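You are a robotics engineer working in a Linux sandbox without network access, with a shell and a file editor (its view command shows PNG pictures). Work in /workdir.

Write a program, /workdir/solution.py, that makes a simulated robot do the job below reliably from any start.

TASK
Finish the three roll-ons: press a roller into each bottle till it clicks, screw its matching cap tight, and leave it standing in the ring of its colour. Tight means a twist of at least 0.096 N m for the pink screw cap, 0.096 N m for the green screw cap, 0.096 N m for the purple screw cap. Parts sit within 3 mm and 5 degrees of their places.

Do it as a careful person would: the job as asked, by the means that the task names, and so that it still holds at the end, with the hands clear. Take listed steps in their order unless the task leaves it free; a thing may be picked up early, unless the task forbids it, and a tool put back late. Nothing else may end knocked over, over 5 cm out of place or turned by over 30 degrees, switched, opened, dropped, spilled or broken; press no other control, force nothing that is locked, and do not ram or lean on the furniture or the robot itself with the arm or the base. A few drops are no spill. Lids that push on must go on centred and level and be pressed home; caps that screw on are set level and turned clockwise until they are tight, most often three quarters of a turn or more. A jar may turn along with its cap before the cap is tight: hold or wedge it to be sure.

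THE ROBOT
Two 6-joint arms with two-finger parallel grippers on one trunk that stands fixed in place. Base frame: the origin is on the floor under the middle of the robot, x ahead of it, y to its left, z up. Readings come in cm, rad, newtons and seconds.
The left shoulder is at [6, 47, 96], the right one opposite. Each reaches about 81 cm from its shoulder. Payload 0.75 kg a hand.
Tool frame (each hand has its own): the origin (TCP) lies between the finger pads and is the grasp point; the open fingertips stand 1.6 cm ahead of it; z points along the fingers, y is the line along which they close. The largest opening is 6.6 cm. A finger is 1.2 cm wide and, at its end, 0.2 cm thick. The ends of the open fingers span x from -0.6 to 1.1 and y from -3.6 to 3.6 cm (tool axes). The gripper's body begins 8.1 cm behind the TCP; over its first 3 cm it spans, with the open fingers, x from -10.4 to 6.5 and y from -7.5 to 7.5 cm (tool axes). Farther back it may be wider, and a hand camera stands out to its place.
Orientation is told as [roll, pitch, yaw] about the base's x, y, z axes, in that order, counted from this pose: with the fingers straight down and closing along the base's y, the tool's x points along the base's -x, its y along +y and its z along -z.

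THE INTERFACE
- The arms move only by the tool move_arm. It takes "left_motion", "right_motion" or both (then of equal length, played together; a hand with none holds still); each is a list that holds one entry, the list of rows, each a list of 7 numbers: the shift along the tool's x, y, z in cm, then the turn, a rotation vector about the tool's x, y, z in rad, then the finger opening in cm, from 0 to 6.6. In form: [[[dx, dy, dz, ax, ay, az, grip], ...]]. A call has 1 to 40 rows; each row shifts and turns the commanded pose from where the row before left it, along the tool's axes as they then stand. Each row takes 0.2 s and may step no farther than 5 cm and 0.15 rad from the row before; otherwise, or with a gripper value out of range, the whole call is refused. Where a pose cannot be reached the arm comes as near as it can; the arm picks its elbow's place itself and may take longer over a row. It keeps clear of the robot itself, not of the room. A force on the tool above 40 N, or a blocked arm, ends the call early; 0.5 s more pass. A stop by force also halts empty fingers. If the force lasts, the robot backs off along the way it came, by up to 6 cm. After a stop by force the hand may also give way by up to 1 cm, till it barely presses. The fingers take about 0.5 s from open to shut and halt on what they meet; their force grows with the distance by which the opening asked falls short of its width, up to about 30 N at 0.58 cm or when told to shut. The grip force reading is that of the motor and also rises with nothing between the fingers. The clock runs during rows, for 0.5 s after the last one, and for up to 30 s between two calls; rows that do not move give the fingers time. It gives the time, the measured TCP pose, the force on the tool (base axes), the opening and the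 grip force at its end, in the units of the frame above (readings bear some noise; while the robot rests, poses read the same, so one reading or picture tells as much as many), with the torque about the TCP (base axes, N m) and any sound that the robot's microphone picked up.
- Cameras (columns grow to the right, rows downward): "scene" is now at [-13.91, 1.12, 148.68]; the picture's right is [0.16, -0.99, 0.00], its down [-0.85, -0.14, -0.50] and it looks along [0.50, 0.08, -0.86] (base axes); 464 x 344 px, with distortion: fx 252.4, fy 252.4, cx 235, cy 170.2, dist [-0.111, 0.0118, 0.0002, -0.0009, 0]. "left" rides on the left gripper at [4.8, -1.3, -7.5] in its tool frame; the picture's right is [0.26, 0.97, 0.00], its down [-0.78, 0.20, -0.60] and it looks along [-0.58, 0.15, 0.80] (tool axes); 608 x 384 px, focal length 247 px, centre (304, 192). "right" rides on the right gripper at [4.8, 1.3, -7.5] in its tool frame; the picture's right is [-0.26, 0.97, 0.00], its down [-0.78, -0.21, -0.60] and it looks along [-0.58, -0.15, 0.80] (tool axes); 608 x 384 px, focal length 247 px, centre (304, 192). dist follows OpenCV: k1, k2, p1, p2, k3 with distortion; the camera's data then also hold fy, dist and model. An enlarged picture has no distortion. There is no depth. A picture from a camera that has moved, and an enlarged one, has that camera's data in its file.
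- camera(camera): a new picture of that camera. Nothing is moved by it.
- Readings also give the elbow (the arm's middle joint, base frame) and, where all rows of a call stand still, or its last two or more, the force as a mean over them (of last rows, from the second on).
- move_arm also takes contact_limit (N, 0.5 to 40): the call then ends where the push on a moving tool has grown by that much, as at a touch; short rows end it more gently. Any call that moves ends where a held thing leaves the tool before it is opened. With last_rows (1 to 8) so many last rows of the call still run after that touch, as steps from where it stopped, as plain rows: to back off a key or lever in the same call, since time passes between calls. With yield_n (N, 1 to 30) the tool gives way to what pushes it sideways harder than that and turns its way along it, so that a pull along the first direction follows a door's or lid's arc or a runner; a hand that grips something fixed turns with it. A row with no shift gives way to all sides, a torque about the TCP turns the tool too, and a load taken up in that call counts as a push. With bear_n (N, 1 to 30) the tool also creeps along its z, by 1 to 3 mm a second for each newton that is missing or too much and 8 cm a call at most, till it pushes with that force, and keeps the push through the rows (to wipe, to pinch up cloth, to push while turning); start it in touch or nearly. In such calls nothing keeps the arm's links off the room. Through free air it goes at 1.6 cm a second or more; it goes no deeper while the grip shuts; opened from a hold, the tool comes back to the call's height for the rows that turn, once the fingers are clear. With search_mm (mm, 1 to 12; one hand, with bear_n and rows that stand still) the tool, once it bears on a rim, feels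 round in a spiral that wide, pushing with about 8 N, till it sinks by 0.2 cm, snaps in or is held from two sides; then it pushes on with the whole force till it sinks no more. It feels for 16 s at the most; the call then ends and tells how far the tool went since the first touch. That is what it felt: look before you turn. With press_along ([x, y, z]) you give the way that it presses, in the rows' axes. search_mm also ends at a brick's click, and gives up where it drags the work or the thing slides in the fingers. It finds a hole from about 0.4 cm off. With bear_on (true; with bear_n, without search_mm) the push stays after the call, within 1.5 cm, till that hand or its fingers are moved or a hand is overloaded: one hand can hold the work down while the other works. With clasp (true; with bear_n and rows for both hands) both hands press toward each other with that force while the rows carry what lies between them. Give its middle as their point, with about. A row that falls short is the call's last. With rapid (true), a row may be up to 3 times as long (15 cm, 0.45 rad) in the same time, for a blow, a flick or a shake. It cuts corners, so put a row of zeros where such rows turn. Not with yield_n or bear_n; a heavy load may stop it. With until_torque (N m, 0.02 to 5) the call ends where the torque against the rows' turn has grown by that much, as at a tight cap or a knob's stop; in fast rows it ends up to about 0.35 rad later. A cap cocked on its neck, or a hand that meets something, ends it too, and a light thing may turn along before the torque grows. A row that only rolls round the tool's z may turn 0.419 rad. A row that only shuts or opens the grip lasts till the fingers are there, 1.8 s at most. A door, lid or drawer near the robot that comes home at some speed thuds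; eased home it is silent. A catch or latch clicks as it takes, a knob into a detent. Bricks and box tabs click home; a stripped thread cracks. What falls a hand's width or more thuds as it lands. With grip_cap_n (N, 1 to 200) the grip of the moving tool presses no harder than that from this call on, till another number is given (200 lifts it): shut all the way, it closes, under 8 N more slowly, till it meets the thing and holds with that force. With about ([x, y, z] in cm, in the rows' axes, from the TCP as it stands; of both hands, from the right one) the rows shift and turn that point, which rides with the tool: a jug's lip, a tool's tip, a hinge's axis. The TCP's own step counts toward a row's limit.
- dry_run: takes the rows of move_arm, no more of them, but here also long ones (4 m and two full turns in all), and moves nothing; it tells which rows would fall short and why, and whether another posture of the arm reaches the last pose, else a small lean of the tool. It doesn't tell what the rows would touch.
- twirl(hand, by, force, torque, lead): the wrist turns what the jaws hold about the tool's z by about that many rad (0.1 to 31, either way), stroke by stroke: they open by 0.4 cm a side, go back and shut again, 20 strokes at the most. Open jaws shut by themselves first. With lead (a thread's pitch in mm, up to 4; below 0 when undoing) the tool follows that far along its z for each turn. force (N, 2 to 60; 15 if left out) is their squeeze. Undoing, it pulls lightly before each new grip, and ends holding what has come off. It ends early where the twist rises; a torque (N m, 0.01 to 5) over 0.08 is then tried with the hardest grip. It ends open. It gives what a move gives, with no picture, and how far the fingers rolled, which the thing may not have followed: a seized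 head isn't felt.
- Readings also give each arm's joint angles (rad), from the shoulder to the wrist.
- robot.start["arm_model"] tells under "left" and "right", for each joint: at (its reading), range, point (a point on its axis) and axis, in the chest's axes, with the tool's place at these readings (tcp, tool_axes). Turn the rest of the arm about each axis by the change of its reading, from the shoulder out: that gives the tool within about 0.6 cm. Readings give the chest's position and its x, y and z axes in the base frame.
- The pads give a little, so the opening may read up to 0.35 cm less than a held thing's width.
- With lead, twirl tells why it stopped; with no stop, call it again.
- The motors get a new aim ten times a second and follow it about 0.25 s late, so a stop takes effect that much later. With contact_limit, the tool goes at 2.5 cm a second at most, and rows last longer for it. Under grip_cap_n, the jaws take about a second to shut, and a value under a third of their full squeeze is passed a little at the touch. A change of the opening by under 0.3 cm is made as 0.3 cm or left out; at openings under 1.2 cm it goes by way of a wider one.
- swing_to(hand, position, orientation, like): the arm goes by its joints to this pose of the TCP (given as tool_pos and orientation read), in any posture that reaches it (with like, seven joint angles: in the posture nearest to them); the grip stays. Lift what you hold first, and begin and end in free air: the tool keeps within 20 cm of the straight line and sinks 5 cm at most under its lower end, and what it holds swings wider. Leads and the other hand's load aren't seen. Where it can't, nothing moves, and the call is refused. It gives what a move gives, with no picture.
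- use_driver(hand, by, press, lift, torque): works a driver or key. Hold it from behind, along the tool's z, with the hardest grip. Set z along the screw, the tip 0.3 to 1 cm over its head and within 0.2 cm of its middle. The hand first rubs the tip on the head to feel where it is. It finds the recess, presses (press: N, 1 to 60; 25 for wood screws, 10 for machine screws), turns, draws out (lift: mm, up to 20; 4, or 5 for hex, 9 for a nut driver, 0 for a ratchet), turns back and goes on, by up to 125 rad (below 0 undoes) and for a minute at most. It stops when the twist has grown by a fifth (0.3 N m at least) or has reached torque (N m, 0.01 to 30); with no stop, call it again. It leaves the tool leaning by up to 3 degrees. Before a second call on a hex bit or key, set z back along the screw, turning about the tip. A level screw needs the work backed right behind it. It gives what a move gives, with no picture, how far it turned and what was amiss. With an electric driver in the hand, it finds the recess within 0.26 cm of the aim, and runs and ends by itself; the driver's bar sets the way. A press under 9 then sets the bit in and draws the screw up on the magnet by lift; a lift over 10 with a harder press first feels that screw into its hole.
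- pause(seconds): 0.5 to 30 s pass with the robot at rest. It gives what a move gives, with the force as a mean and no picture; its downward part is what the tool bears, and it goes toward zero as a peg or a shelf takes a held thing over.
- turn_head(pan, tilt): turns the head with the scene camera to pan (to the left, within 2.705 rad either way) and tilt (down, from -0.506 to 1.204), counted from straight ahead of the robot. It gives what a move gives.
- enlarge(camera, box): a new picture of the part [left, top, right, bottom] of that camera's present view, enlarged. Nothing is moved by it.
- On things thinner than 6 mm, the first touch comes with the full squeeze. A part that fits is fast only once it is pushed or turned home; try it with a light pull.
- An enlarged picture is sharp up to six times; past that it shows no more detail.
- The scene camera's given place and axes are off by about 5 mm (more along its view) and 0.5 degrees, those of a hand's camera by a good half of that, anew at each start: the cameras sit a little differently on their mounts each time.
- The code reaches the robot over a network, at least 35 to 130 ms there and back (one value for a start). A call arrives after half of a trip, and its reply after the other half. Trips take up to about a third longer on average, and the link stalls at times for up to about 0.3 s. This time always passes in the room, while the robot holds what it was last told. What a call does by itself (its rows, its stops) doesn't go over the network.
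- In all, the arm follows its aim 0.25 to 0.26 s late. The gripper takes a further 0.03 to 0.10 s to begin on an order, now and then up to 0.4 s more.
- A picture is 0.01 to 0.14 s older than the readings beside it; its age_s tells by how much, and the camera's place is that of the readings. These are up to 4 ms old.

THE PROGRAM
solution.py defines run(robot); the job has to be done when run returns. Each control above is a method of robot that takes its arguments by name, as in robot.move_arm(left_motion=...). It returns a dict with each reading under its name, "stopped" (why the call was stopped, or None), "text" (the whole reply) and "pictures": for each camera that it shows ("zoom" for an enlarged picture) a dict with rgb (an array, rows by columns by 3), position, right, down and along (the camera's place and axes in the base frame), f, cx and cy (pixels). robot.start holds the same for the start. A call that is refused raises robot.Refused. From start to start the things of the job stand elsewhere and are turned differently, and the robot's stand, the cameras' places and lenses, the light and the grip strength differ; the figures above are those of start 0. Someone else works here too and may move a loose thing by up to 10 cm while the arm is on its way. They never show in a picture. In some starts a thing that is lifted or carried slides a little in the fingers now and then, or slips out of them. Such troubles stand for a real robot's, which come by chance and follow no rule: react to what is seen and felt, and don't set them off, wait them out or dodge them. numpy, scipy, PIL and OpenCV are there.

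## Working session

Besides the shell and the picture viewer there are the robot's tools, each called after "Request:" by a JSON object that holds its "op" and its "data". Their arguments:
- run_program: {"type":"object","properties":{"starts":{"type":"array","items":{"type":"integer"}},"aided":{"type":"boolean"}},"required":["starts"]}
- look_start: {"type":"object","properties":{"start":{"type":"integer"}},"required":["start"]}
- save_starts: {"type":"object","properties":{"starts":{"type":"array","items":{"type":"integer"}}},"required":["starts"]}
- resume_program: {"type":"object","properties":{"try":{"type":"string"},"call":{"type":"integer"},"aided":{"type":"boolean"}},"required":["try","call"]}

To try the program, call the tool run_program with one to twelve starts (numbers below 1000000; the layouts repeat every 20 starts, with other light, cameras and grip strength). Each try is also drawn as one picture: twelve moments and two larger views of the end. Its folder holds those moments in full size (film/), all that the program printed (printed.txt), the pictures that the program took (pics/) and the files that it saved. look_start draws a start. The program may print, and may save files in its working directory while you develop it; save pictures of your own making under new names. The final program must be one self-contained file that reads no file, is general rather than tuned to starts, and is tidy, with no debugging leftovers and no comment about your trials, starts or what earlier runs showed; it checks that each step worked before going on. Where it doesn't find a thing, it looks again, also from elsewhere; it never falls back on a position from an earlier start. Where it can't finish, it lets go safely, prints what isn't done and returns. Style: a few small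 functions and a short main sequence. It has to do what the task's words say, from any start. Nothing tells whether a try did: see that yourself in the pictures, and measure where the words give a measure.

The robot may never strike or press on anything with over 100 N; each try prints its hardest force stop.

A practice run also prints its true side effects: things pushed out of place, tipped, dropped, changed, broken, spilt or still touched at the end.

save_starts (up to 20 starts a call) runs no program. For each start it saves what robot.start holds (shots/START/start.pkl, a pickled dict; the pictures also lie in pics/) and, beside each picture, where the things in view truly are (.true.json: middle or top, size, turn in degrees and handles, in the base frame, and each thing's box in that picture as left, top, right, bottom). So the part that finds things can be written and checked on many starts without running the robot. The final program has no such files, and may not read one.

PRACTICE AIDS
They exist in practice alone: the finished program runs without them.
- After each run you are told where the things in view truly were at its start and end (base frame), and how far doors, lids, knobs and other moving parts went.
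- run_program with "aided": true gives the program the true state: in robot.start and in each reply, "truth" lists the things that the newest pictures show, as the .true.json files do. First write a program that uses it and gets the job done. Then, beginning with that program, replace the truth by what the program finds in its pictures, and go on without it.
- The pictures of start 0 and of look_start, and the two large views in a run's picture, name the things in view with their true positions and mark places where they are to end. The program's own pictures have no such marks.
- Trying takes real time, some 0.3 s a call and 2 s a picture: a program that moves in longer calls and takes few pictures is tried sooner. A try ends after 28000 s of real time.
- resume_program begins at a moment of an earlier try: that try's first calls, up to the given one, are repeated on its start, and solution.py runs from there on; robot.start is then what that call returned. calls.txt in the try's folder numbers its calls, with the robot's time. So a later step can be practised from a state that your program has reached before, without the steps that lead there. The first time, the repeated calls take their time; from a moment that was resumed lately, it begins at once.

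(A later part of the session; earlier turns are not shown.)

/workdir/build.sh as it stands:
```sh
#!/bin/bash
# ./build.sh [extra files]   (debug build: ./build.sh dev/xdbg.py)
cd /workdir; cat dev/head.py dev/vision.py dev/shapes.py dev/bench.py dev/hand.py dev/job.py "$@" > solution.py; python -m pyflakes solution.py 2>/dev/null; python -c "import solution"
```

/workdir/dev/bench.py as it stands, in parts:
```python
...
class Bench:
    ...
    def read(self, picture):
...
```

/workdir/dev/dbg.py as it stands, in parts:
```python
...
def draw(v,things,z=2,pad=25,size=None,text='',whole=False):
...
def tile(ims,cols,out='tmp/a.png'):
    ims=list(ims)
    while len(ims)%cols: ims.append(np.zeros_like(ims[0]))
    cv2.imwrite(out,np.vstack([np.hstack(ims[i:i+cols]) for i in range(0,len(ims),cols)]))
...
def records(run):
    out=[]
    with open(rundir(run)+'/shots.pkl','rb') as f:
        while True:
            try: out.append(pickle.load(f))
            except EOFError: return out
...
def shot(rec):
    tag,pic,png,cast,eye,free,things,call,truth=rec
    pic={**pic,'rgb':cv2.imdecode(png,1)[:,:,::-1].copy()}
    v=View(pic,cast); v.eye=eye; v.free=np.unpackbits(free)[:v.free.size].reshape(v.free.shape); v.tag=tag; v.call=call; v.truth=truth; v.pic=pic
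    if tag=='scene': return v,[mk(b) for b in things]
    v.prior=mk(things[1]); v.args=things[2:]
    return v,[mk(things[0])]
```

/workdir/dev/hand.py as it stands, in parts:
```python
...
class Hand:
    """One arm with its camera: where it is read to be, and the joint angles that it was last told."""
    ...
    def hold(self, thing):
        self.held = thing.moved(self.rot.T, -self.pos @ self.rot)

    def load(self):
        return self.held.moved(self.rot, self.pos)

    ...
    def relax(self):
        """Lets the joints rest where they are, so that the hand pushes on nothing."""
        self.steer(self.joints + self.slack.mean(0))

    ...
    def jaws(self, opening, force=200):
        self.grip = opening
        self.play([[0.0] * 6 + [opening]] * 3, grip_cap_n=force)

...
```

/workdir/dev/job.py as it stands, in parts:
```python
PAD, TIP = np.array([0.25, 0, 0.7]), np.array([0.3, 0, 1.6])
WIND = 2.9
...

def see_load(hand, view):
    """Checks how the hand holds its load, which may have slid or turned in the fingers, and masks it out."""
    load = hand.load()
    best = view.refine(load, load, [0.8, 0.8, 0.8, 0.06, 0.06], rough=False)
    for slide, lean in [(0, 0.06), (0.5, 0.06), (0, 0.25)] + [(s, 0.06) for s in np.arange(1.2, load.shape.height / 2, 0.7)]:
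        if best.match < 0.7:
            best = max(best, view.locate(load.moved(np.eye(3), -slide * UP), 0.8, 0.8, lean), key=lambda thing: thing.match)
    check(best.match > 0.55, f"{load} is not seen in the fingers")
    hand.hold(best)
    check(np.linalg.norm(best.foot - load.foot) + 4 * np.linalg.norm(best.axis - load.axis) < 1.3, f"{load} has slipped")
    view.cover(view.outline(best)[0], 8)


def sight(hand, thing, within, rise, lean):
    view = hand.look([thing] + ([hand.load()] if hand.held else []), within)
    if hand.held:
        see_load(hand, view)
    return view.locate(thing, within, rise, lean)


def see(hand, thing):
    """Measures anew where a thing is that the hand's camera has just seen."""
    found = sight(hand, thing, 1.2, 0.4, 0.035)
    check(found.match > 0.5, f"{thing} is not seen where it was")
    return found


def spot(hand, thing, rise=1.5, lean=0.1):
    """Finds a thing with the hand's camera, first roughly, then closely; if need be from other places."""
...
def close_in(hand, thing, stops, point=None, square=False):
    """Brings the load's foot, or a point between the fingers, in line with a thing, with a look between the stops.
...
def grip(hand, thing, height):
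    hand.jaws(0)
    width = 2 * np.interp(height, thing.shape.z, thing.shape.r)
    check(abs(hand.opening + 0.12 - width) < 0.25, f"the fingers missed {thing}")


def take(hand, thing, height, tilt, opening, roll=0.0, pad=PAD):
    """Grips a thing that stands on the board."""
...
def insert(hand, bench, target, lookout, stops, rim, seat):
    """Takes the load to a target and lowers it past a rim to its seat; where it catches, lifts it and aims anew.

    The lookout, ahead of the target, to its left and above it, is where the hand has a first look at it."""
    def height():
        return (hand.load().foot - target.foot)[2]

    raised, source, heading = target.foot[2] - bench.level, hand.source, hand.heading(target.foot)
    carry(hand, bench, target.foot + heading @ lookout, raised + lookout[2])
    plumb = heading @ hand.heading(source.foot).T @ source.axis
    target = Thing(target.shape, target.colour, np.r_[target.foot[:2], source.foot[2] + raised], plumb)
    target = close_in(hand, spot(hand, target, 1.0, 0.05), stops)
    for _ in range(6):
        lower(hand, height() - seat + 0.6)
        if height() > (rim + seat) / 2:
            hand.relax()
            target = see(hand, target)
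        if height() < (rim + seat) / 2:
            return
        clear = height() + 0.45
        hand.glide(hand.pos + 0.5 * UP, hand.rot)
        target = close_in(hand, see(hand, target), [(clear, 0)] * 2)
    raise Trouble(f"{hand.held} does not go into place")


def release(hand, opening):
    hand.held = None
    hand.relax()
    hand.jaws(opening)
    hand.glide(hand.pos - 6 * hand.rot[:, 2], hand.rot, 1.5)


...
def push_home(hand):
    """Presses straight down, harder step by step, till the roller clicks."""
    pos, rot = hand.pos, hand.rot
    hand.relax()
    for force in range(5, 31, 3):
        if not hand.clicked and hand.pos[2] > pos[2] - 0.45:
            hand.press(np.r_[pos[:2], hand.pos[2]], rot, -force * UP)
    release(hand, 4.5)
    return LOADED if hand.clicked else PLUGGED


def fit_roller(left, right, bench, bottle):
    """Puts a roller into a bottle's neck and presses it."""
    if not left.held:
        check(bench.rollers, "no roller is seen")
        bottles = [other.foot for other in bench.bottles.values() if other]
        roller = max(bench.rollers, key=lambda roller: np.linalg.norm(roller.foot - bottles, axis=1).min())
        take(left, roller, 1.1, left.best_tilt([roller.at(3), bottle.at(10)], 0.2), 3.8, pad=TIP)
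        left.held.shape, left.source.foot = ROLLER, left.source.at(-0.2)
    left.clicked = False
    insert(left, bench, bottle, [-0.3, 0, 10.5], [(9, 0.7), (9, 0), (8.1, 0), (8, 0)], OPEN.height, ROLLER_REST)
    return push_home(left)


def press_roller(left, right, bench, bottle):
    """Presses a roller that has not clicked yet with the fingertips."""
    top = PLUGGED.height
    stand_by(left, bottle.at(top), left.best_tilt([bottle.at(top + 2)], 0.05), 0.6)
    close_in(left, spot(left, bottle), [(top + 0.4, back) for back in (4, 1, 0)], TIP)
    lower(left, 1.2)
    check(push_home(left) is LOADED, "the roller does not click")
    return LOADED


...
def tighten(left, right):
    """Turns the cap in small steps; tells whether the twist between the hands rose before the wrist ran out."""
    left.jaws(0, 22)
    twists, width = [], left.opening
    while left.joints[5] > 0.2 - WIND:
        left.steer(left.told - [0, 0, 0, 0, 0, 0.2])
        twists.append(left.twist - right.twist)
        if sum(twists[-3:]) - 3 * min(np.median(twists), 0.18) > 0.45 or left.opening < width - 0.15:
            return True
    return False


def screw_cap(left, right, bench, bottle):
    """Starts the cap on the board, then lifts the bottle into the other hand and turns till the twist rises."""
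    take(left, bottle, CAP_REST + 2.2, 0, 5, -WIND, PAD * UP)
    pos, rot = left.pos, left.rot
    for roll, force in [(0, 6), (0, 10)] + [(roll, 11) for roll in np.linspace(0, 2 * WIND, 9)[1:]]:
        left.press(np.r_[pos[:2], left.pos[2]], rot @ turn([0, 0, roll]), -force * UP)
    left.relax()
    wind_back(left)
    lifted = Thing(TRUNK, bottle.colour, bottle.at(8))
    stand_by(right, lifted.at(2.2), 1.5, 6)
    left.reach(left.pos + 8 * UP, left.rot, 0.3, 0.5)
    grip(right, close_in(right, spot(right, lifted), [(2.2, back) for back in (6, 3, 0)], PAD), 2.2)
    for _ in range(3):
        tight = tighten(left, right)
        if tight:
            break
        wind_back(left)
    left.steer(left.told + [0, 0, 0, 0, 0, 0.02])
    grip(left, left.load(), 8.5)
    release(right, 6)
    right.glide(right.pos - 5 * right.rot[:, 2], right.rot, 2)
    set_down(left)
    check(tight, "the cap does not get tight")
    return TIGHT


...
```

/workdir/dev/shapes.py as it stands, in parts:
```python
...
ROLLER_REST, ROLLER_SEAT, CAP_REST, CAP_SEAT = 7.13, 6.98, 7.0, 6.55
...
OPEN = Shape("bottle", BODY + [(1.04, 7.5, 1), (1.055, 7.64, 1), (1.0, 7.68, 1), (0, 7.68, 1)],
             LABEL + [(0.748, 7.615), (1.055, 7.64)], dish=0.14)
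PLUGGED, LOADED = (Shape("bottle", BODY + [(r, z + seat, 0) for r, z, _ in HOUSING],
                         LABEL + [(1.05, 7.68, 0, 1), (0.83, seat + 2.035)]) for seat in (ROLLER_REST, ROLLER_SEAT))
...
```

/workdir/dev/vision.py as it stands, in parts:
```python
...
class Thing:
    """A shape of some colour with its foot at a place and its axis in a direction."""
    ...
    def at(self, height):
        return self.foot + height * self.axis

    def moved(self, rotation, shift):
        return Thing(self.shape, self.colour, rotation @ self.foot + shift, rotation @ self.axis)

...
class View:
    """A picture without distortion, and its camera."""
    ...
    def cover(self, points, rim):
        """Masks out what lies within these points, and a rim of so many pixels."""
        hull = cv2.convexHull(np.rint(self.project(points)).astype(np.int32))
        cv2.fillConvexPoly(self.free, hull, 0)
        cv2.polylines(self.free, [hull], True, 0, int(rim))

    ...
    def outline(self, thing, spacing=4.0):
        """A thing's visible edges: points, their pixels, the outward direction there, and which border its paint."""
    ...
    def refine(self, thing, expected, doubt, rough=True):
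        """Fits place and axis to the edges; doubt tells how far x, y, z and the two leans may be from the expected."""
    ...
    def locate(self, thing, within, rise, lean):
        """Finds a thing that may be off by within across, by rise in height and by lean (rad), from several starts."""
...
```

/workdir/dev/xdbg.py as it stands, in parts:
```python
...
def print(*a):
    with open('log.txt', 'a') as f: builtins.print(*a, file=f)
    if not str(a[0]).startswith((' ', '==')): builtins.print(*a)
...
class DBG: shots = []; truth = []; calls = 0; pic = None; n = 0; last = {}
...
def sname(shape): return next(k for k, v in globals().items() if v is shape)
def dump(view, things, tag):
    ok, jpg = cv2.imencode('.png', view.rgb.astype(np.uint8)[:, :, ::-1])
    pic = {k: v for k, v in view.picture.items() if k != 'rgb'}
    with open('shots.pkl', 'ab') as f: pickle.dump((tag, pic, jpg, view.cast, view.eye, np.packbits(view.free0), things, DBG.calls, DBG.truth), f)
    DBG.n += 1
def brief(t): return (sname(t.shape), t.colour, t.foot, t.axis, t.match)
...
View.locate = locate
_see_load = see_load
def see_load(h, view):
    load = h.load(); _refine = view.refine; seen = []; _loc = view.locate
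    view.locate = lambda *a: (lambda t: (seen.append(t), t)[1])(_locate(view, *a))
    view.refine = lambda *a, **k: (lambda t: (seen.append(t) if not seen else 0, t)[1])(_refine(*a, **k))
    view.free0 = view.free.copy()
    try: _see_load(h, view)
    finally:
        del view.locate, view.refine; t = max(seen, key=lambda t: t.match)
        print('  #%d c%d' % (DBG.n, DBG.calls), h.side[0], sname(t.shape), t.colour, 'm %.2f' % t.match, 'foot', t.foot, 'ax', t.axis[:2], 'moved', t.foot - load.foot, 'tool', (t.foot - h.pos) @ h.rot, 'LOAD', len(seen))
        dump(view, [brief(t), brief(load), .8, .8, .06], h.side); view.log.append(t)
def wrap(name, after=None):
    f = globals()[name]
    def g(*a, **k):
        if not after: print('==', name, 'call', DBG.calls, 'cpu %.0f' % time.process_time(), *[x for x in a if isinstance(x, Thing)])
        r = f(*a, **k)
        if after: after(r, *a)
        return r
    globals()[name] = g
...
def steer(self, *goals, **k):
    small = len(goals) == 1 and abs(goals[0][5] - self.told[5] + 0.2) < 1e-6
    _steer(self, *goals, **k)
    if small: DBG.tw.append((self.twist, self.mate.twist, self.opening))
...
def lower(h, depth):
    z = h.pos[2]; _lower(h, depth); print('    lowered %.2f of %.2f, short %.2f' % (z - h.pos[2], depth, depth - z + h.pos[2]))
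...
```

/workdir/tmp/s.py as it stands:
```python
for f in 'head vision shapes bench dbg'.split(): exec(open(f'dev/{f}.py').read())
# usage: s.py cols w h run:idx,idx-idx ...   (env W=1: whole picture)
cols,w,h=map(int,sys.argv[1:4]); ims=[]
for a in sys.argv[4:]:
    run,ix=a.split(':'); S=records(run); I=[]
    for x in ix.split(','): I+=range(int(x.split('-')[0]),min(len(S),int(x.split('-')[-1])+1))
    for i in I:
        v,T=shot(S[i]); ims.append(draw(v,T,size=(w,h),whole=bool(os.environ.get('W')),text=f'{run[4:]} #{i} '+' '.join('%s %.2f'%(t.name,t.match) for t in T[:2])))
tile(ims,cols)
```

```bash
cd /workdir && grep -E "^c54[0-9] " runs/035_start38/trace.txt | cut -c1-215; echo 28; awk '/^Trouble/{n++} n>=1&&n<=4' runs/035_start28/log.txt | sed -n '14,200p' | grep -E "tighten|Trouble|grip|wind|true|==|TRUNK| ! " | head -40 | cut -c1-170; echo 34; grep -m2 -B4 "^Trouble" runs/035_start34/log.txt | cut -c1-170; W=0 python tmp/s.py 5 274 260 035_start38:127,129,130,133,135
```

```text
c540 l want [-0.07  0.19 -0.11] miss [-0.04 -0.02 -0.16] tw [ 1 -3  1] dq [-1 -1 10  0 -4 -1] lead [ -2 -44  -3   2   3   1] sl [ -2 -44 -11] [ 4 -9 -2] F [6.3, -7.8, -0.8] op 1.92 
c542 l want [ 0.02  0.02 -0.65] miss [-0.01 -0.04  0.09] tw [1 0 3] dq [  0   8   5   1 -13   3] lead [-3 -9  3  6 -8 -2] sl [ -3 -44 -11] [ 4 -9  1] F [0.6, -1.4, 2.0] op 1.92 
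c544 l want [-0.38  0.22  0.34] miss [ 0.03 -0.09 -0.36] tw [-3  1  0] dq [ -2 -11  20  16  -7  -8] lead [ -3 -51   4   3   1  -1] sl [ -3 -48 -11] [ 4 -9  3] F [7.0, -5.8, -1.7] op 1.92 
c545 l want [-0.03  0.09  0.36] miss [-0.02  0.07 -0.  ] tw [-3  1  0] dq [ -2 -10   6   0   4  -2] lead [ -3 -51   4   2  -3   1] sl [ -3 -50 -11] [ 4 -9  4] F [5.9, -7.3, -2.8] op 1.92 
c546 l want [ 0.02 -0.07  0.  ] miss [ 0.04 -0.1   0.  ] tw [-7  0  1] dq [ 1  4 -7  3  0  1] lead [  4 -11  -7  -1  -3   0] sl [ -3 -50  -8] [  4 -10   4] F [-7.1, 6.3, -1.0] op 1.92 
c547 l want [-0.04  0.1   0.  ] miss [-0.01 -0.    0.05] tw [-4  4 -1] dq [-1 -1  0  1  7 -3] lead [ -2 -51   8  -2 -10   3] sl [ -2 -51  -8] [  4 -10   8] F [5.0, -4.5, -2.2] op 1.92 
c548 l want [ 0.    0.   -0.45] miss [-0.08  0.11 -0.16] tw [-1  1  5] dq [  0   3  17   0 -19   4] lead [-2 -7 -3 -2 -1 -1] sl [ -2 -51  -8] [ 4 -8  2] F [1.2, -1.3, 1.1] op 1.92 
c549 l want [ 0.08 -0.11 -0.45] miss [0.   0.03 0.18] tw [-2 -1  5] dq [ 0  6 -2  0 -7  0] lead [ -2  -3 -10  -1  -4  -6] sl [ -2 -51 -10] [ 4 -5  2] F [-6.0, 7.0, 3.8] op 1.92 
28
    grip l t 1121.8 pos [41.48  8.47 84.19] q [1.18 1.25 2.91] lead [  1 -42   3   4 -10  -4] F [-1.4, 1.5, -0.1] Tz -0.01 op 2.74 
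    wind_back l t 1121.8 pos [41.48  8.47 84.19] q [1.18 1.25 2.91] lead [  1 -42   3   4 -10  -4] F [-1.4, 1.5, -0.1] Tz -0.01 op 2.74 
  #161 c755 r TRUNK green m 0.72 foot [42.57  8.6  82.13] ax [ 0.04 -0.04] moved [ 1.03 -0.19 -0.81] tool [ 3.03 -1.07 11.49]
  #162 c756 r TRUNK green m 0.64 foot [42.49  8.49 82.13] ax [ 0.06 -0.02] moved [-0.16 -0.02  0.01] tool [ 3.04 -1.07 11.35]
  #163 c758 r TRUNK green m 0.64 foot [42.38  8.39 82.4 ] ax [ 0.08 -0.  ] moved [-0.16 -0.08  0.13] tool [1.83 0.19 6.8 ]
  #164 c760 r TRUNK green m 0.46 foot [42.28  8.36 83.03] ax [ 0.07 -0.01] moved [-0.07 -0.03  0.51] tool [1.76 0.21 3.65]
Trouble: the green bottle is not seen where it was
== clear_hands call 760 cpu 77
        true mint bottle [41.0, 8.8, 78.7] yaw 171.0 tilt 0
        true green screw cap [41.0, 8.8, 83.1] yaw 51.0 tilt 0
== screw_cap call 791 cpu 78 the green bottle
    grip l t 1212.9 pos [41.09  8.63 84.29] q [1.24 1.2  2.88] lead [ 0 -7 -4 -2  1  1] F [0.5, -2.3, 6.5] Tz -0.03 op 2.77 
    grip l t 1251.4 pos [41.08  8.54 84.26] q [1.24 1.2  2.91] lead [-1 -6 -6 -4  2 -5] F [-2.3, 2.5, 4.2] Tz -0.02 op 2.74 
    wind_back l t 1251.4 pos [41.08  8.54 84.26] q [1.24 1.2  2.91] lead [-1 -6 -6 -4  2 -5] F [-2.3, 2.5, 4.2] Tz -0.02 op 2.74 
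  #170 c830 r TRUNK green m 0.68 foot [42.21  8.64 81.56] ax [ 0.04 -0.04] moved [ 1.41  0.19 -0.97] tool [ 3.39 -0.9  11.89]
  #171 c831 r TRUNK green m 0.64 foot [42.22  8.62 81.59] ax [ 0.04 -0.04] moved [-0.08  0.05  0.03] tool [ 3.37 -0.92 11.87]
  #172 c833 r TRUNK green m 0.76 foot [42.07  8.38 81.89] ax [ 0.07 -0.  ] moved [-0.21 -0.19  0.27] tool [2.01 0.02 6.52]
  #173 c835 r TRUNK green m 0.68 foot [42.06  8.46 82.14] ax [0.09 0.01] moved [0.01 0.08 0.15] tool [2.21 0.08 3.8 ]
    grip r t 1270.4 pos [41.86  7.91 84.69] q [ 1.58 -0.83  0.09] lead [  0  -8 -10  -7  -1   6] F [-2.8, -4.8, 4.4] Tz 0.12 op 3.08 
    tighten True 4 D 34 22 16 12 | L 20 14 8 8 | op [2.74 2.62 2.39]
Trouble: the fingers missed the green bottle
== clear_hands call 844 cpu 82
        true mint bottle [41.2, 9.0, 78.7] yaw -158.0 tilt 0
        true green screw cap [41.2, 9.0, 83.1] yaw 68.0 tilt 0
== screw_cap call 876 cpu 84 the green bottle
    grip l t 1350.6 pos [41.03  8.86 84.25] q [1.21 1.24 2.9 ] lead [ -1 -44   0   2  -3  -4] F [6.8, -7.3, 1.0] Tz 0.02 op 2.74 
    grip l t 1389.7 pos [40.86  8.85 84.03] q [1.22 1.23 2.9 ] lead [ -2 -25   8   4  -8  -5] F [2.8, -3.2, 1.6] Tz -0.01 op 2.74 
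    wind_back l t 1389.7 pos [40.86  8.85 84.03] q [1.22 1.23 2.9 ] lead [ -2 -25   8   4  -8  -5] F [2.8, -3.2, 1.6] Tz -0.01 op 2.74 
  #179 c912 r TRUNK green m 0.72 foot [42.21  8.68 81.82] ax [ 0.05 -0.03] moved [ 1.27 -0.1  -0.99] tool [ 3.31 -1.29 11.64]
  #180 c913 r TRUNK green m 0.67 foot [42.18  8.6  81.83] ax [ 0.05 -0.02] moved [-0.13 -0.01  0.02] tool [ 3.31 -1.3  11.55]
  #181 c915 r TRUNK green m 0.71 foot [42.04  8.4  82.13] ax [0.07 0.01] moved [-0.19 -0.17  0.19] tool [2.15 0.13 6.54]
  #182 c917 r TRUNK green m 0.71 foot [41.99  8.44 82.36] ax [0.08 0.01] moved [-0.04  0.04  0.11] tool [2.31 0.24 3.79]
    grip r t 1409.6 pos [41.91  7.96 84.99] q [ 1.58 -0.84  0.09] lead [ -2  -5 -12  -1   1   3] F [-3.5, -4.7, 4.2] Tz 0.05 op 3.08 
    tighten True 4 D 61 17 14 31 | L 34 12 6 17 | op [2.7  2.62 2.43]
Trouble: the fingers missed the green bottle
== clear_hands call 927 cpu 88
        true mint bottle [41.0, 9.4, 78.7] yaw -124.0 tilt 0
        true green screw cap [41.0, 9.4, 83.1] yaw 102.0 tilt 0
== screw_cap call 958 cpu 89 the green bottle
    grip l t 1483.5 pos [41.04  9.1  84.24] q [1.24 1.21 2.88] lead [ -2 -41  -9  -2   1   1] F [1.8, -2.5, 0.1] Tz -0.04 op 2.74 
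34
  #57 c276 l CUPPED white m 0.81 foot [33.33 -0.87 74.93] ax [-0.    0.02] moved [-0.2   0.14 -0.53] tool [ 0.6  -0.12 12.68]
  #58 c277 l CUPPED white m 0.89 foot [33.37 -0.92 74.78] ax [0.   0.02] moved [ 0.04 -0.1  -0.14] tool [ 0.53 -0.1  12.8 ]
  #59 c279 l CUPPED white m 0.88 foot [33.44 -0.87 74.89] ax [-0.    0.02] moved [ 0.06 -0.03  0.12] tool [ 0.17 -0.09  7.87]
  #60 c281 l CUPPED white m 0.88 foot [33.47 -0.85 74.89] ax [-0.    0.02] moved [ 0.04 -0.03  0.02] tool [0.64 0.15 5.13]
Trouble: the fingers missed the white roller
--
  #62 c297 l CUPPED white m 0.81 foot [33.35 -0.88 74.93] ax [-0.01  0.02] moved [-0.12 -0.16 -0.5 ] tool [ 0.52 -0.31 12.68]
  #63 c298 l CUPPED white m 0.89 foot [33.39 -0.92 74.8 ] ax [-0.    0.01] moved [ 0.05 -0.08 -0.13] tool [ 0.48 -0.29 12.8 ]
  #64 c300 l CUPPED white m 0.85 foot [33.44 -0.85 74.88] ax [-0.01  0.01] moved [0.07 0.   0.1 ] tool [0.67 0.11 8.04]
  #65 c302 l CUPPED white m 0.85 foot [33.5  -0.85 74.82] ax [-0.    0.01] moved [ 0.08 -0.04 -0.05] tool [0.53 0.09 5.25]
Trouble: the fingers missed the white roller
```

View /workdir/tmp/a.png

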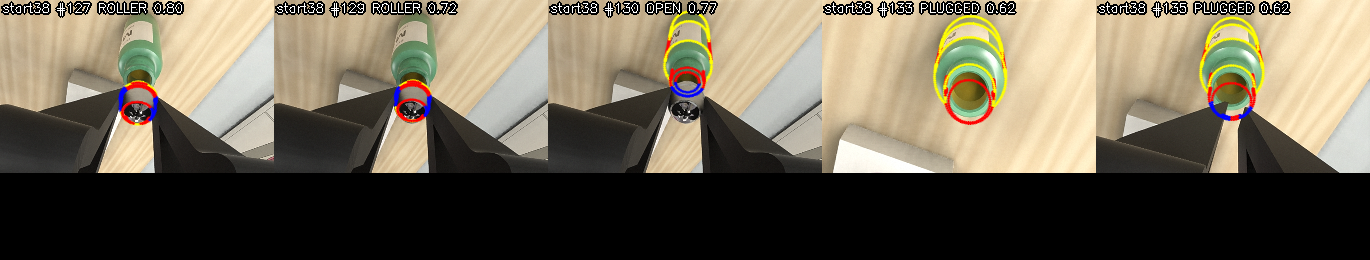

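```bash
cd /workdir && grep -h "tighten" runs/03[45]*/log.txt | awk '{s=""; n=0; for(i=5;i<=NF&&$i!="|";i++){a[++n]=$i}; m=0; for(i=1;i<=n-3;i++) if(a[i]>m) m=a[i]; printf "%s n%d first %s max %s end %s %s %s op %s; ", substr($2,1,1), n, a[1], m, a[n-2],a[n-1],a[n], $NF} NR%3==0{print ""}'; echo; grep -E "^c(28[2-9]|30[3-9]) " runs/035_start34/trace.txt | cut -c1-60,170-230 | head; grep -h "ROLLER.*LOAD" runs/035*/log.txt | sed 's/.*tool \[//; s/\].*//' | awk '{printf "%.1f\n",$3}' | sort -n | uniq -c | tr '\n' ' '
cat > tmp/l1.py <<'E'
for f in 'head vision shapes bench dbg'.split(): exec(open(f'dev/{f}.py').read())
S=records('035_start38'); ims=[]
for i in (127,129):
    v,T=shot(S[i]); p=v.prior
    t=v.refine(p,p,[.8,.8,.8,.06,.06],rough=False); t2=v.refine(p,p,[.1,.1,.3,.03,.03],rough=False)
    print(i,t.match,t.foot-p.foot,t2.match,t2.foot-p.foot,T[0].match,T[0].foot-p.foot)
    for q in (t2,T[0]): ims.append(draw(v,[q],size=(340,340),pad=12))
tile(ims,4)
E
python tmp/l1.py; sed -n 1,8p dev/dbg.py | head -0
```

```text
T n19 first 5 max 13 end 20 32 62 op 2.76]; T n19 first 7 max 13 end 13 30 34 op 2.81]; T n18 first 3 max 12 end 10 20 38 op 2.76]; 
T n20 first 7 max 11 end 19 33 66 op 2.77]; T n18 first 1 max 10 end 4 17 38 op 2.77]; T n18 first 2 max 10 end 6 22 37 op 2.75]; 
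T n19 first 1 max 13 end 20 31 63 op 2.77]; T n19 first -6 max 13 end 18 31 33 op 2.81]; T n4 first 34 max 34 end 22 16 12 op 2.39]; 
T n4 first 61 max 61 end 17 14 31 op 2.43]; T n3 first 59 max 0 end 59 40 29 op 2.58]; T n19 first 7 max 12 end 17 26 37 op 2.75]; 
T n19 first 6 max 16 end 13 34 33 op 2.82]; T n19 first 10 max 11 end 13 23 35 op 2.78]; T n19 first 10 max 14 end 12 25 41 op 2.77]; 
T n20 first 4 max 10 end 20 34 59 op 2.77]; T n19 first 2 max 11 end 12 23 37 op 2.81]; T n19 first 4 max 12 end 12 33 62 op 2.73]; 
T n18 first 10 max 10 end 8 28 30 op 2.79]; T n19 first 9 max 14 end 21 33 64 op 2.75]; T n20 first 7 max 15 end 26 39 51 op 2.83]; 
T n20 first 5 max 15 end 13 27 41 op 2.76]; T n19 first 4 max 15 end 10 27 36 op 2.75]; T n19 first 7 max 10 end 17 35 81 op 2.73]; 
T n19 first 4 max 12 end 20 31 42 op 2.73]; T n19 first 13 max 14 end 16 37 67 op 2.73]; T n19 first 8 max 12 end 22 33 76 op 2.76]; 
T n20 first -1 max 13 end 17 25 40 op 2.81]; T n19 first 1 max 7 end 15 32 36 op 2.74]; T n20 first 4 max 13 end 17 27 42 op 2.74]; 
T n18 first 8 max 11 end 11 25 35 op 2.74]; T n18 first 7 max 16 end 11 22 34 op 2.78]; T n20 first 3 max 15 end 15 36 59 op 2.76]; 
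T n19 first 10 max 10 end 29 31 47 op 2.78]; 
c282 l want [ 0.27 -0.2  -2.44] miss [ 0.01 -0.08  0.09] tw .8, 2.2] op 3.74 
c283 l want [-0.01  0.08  0.  ] miss [-0.    0.03 -0.22] tw .2, -1.3] op 3.74 
c287 l want [-0.57  1.11  5.87] miss [-0.18  0.15 -0.62] tw .5, -7.8, -2.4] op 5.46 
c288 l want [-0.43  0.86  4.91] miss [-0.07  0.08  0.03] tw .5, -6.4, -1.7] op 5.46 
c289 l want [0.   0.   6.31] miss [-0.16  0.22 -0.36] tw [12, 1.7, -4.2] op 5.46 
c303 l want [ 0.33 -0.39 -2.52] miss [0.18 0.04 0.05] tw [ 1 1.9] op 3.74 
c304 l want [-0.18 -0.04  0.  ] miss [ 0.04  0.19 -0.34] tw .9, -1.0] op 3.74 
c305 l want [-0.04 -0.19  0.29] miss [-0.04  0.13 -0.27] tw .0] op 3.74 
c306 l want [ 0.04 -0.13  0.27] miss [-0.05 -0.   -0.07] tw .4] op 3.74 
      5 2.5      48 2.6      39 2.7      29 2.8      10 2.9       3 3.0       9 3.1       6 3.2       1 3.3 127 0.7960526315789473 [ 0.02  0.01 -0.01] 0.7894736842105263 [ 0.01  0.   -0.01] 0.7960526315789473 [ 0.02  0.01 -0.01]
129 0.6903225806451613 [-0.02 -0.   -0.  ] 0.6907894736842105 [-0.01 -0.   -0.  ] 0.7197452229299363 [ 0.38 -0.18 -0.55]
```

View /workdir/tmp/a.png

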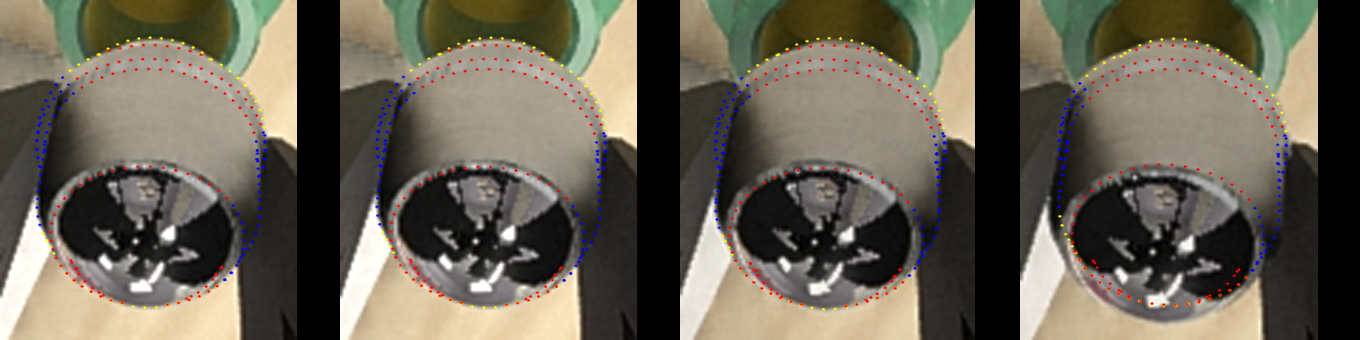

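```bash
cd /workdir && python - <<'E'
p='dev/vision.py'; s=open(p).read()
s+='''
    def follow(self, load):
        """Finds a thing in the fingers, where it may have slid down or swung, but can't have moved sideways."""
        def merit(thing):
            return thing.match - 0.5 * np.linalg.norm(np.cross(thing.axis, load.at(load.shape.height / 2) - thing.foot))

        best = self.refine(load, load, [0.2, 0.2, 0.5, 0.06, 0.06], rough=False)
        for slide, lean in [(0, 0.04), (0.5, 0.04), (0, 0.25)] + [(s, 0.04) for s in np.arange(1.2, load.shape.height / 2, 0.7)]:
            if best.match < 0.72:
                start = load.moved(np.eye(3), -slide * load.axis)
                found = max(self.locate(start, 0.3, 0.5, lean), self.refine(start, start, [0.2, 0.2, 0.5, 0.06, 0.06]), key=merit)
                best = found if merit(found) > merit(best) + 0.03 else best
        return best
'''
open(p,'w').write(s)
E
cat > tmp/l2.py <<'E'
for f in 'head vision shapes bench dbg'.split(): exec(open(f'dev/{f}.py').read())
import re,collections
st=collections.defaultdict(list)
for d in sorted(glob.glob('runs/%s*'%sys.argv[1])):
    log=open(d+'/log.txt').read(); S=records(d[5:])
    ids=[int(m[1]) for m in re.finditer(r'  #(\d+) c\d+ .*LOAD \d',log)]
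    out=[]
    for i in ids:
        v,T=shot(S[i]); p=v.prior; t=v.follow(p); o=T[0]
        st[o.name].append(t.match)
        mv=lambda q:(q.foot-p.foot)
        if np.linalg.norm(t.foot-o.foot)>.12 or np.linalg.norm(mv(t))>.3: out.append('#%d %s new %.2f %s old %.2f %s'%(i,o.name[:3],t.match,mv(t),o.match,mv(o)))
    print(d[5:],len(ids),*['\n    '+o for o in out])
for k,m in st.items(): print(k,len(m),np.percentile(m,[0,2,10,50]))
E
time python tmp/l2.py 035; grep -h "ROLLER.*LOAD" runs/035_start34/log.txt | sed 's/.*tool \[//; s/\].*//' | awk '{printf "%s ",$3}'
```

```text
035_start27 45
035_start28 45
035_start31 45 
    #61 ROL new 0.69 [ 0.1   0.01 -0.38] old 0.72 [ 0.14 -0.01 -0.47]
035_start34 52 
    #79 ROL new 0.69 [ 0.06 -0.04 -0.11] old 0.66 [-0.08  0.03  0.12]
035_start35 52 
    #6 ROL new 0.72 [-0.06 -0.06 -0.42] old 0.78 [ 0.01 -0.12 -0.56]
035_start36 49
035_start37 48 
    #6 ROL new 0.61 [-0.04 -0.06  0.04] old 0.70 [ 0.21 -0.15 -0.12] 
    #45 TIG new 0.77 [-0.01  0.12 -0.3 ] old 0.63 [ 0.02  0.14 -0.38] 
    #61 ROL new 0.68 [ 0.13 -0.04 -0.42] old 0.71 [ 0.17 -0.04 -0.47] 
    #184 TIG new 0.76 [ 0.01 -0.01 -0.43] old 0.76 [ 0.01 -0.01 -0.43]
035_start38 35 
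    #67 ROL new 0.68 [-0.02  0.02  0.02] old 0.73 [ 0.1  -0.06 -0.23] 
    #69 ROL new 0.68 [ 0.03 -0.   -0.07] old 0.71 [-0.14  0.09  0.26] 
    #129 ROL new 0.73 [-0.02  0.02  0.  ] old 0.72 [ 0.38 -0.18 -0.55]
035_start39 48
035_start40 47
ROLLER 150 [0.61 0.66 0.69 0.76]
CAP 162 [0.85 0.91 0.94 0.98]
TIGHT 154 [0.63 0.68 0.7  0.76]
2.66 2.67 2.65 2.67 2.67 2.7 2.64 2.61 2.72 2.59 2.65 2.63 2.64 2.65 2.66 
real	2m58.260s
user	2m53.246s
sys	0m1.178s
```

```bash
cd /workdir && python - <<'E'
p='dev/job.py'; s=open(p).read()
a=s.index('def see_load'); b=s.index('def sight')
s=s[:a]+'''def see_load(hand, view):
    """Checks how the hand holds its load, and masks it out."""
    load = hand.load()
    found = view.follow(load)
    check(found.match > 0.55, f"{load} is not seen in the fingers")
    hand.hold(found)
    check(np.linalg.norm(found.foot - load.foot) + 4 * np.linalg.norm(found.axis - load.axis) < 1.3, f"{load} has slipped")
    view.cover(view.outline(found)[0], 8)


'''+s[b:]
s=s.replace('''        if height() < (rim + seat) / 2:
            return
''','''        if height() < (rim + seat) / 2:
            return target
''')
s=s.replace('''    release(hand, 4.5)
    return LOADED if hand.clicked else PLUGGED
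''','''    hand.relax()
    return hand.clicked
''').replace('''    """Presses straight down, harder step by step, till the roller clicks."""''','''    """Presses straight down, harder step by step; tells whether the roller clicked."""''')
s=s.replace('''    insert(left, bench, bottle, [-0.3, 0, 10.5], [(9, 0.7), (9, 0), (8.1, 0), (8, 0)], OPEN.height, ROLLER_REST)
    return push_home(left)
''','''    bottle = insert(left, bench, bottle, [-0.3, 0, 10.5], [(9, 0.7), (9, 0), (8.1, 0), (8, 0)], OPEN.height, ROLLER_REST)
    if not push_home(left):
        mouth = see(left, bottle).at(OPEN.height)
        check(left.load().foot[2] < mouth[2] - 0.3, "the roller is not in the neck")
    release(left, 4.5)
    return LOADED if left.clicked else PLUGGED
''')
s=s.replace('''    close_in(left, spot(left, bottle), [(top + 0.4, back) for back in (4, 1, 0)], TIP)
    lower(left, 1.2)
    check(push_home(left) is LOADED, "the roller does not click")
    return LOADED
''','''    bottle = spot(left, bottle)
    if sight(left, Thing(OPEN, bottle.colour, bottle.foot, bottle.axis), 1, 1, 0.05).match > bottle.match:
        return OPEN
    close_in(left, bottle, [(top + 0.4, back) for back in (4, 1, 0)], TIP)
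    lower(left, 1.2)
    check(push_home(left), "the roller does not click")
    release(left, 4.5)
    return LOADED
''')
s=s.replace('''    twists, width = [], left.opening
    while left.joints[5] > 0.2 - WIND:
        left.steer(left.told - [0, 0, 0, 0, 0, 0.2])
        twists.append(left.twist - right.twist)
        if sum(twists[-3:]) - 3 * min(np.median(twists), 0.18) > 0.45 or left.opening < width - 0.15:
            return True
''','''    twists = []
    while left.joints[5] > 0.2 - WIND:
        left.steer(left.told - [0, 0, 0, 0, 0, 0.2])
        twists.append(left.twist - right.twist)
        if twists[0] > 0.3 or twists[-1] > 0.45 or sum(twists[-3:]) - 3 * min(np.median(twists), 0.15) > 0.45:
            return True
        check(left.opening > 2.55, "the cap slips in the fingers")
''')
s=s.replace('''    left.steer(left.told + [0, 0, 0, 0, 0, 0.02])
    grip(left''','''    left.steer(left.told + [0, 0, 0, 0, 0, 0.02])
    if left.opening < 2.68:
        left.jaws(4.2)
    grip(left''')
s=s.replace("take(left, roller, 1.1,","take(left, roller, 1.15,")
open(p,'w').write(s)
p='dev/xdbg.py'; s=open(p).read()
a=s.index('_see_load = see_load'); b=s.index('def wrap(')
s=s[:a]+'''_follow = View.follow
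def follow(view, load):
    h = view.hand; view.hand = None; view.free0 = view.free.copy(); t = _follow(view, load); view.hand = h
    print('  #%d c%d' % (DBG.n, DBG.calls), h.side[0], sname(t.shape), t.colour, 'm %.2f' % t.match, 'foot', t.foot, 'ax', t.axis[:2], 'moved', t.foot - load.foot, 'tool', (t.foot - h.pos) @ h.rot, 'LOAD 1')
    dump(view, [brief(t), brief(load), .8, .8, .06], h.side); view.log.append(t); return t
View.follow = follow
_check = check
def check(c, complaint):
    if not c and 'fingers' in str(complaint): print('    openings', [(h.side[0], h.opening) for h in DBG.hands])
    _check(c, complaint)
DBG.hands = []
_hinit = Hand.__init__
def hinit(self, *a): _hinit(self, *a); DBG.hands.append(self)
Hand.__init__ = hinit
'''+s[b:]
open(p,'w').write(s)
E
sed -n '/^def screw_cap/,/^def put_in_ring/p' dev/job.py | tail -18; ./build.sh dev/xdbg.py
```

```text
    grip(right, close_in(right, spot(right, lifted), [(2.2, back) for back in (6, 3, 0)], PAD), 2.2)
    for _ in range(3):
        tight = tighten(left, right)
        if tight:
            break
        wind_back(left)
    left.steer(left.told + [0, 0, 0, 0, 0, 0.02])
    if left.opening < 2.68:
        left.jaws(4.2)
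    grip(left, left.load(), 8.5)
    release(right, 6)
    right.glide(right.pos - 5 * right.rot[:, 2], right.rot, 2)
    set_down(left)
    check(tight, "the cap does not get tight")
    return TIGHT


def put_in_ring(left, right, bench, bottle):
```

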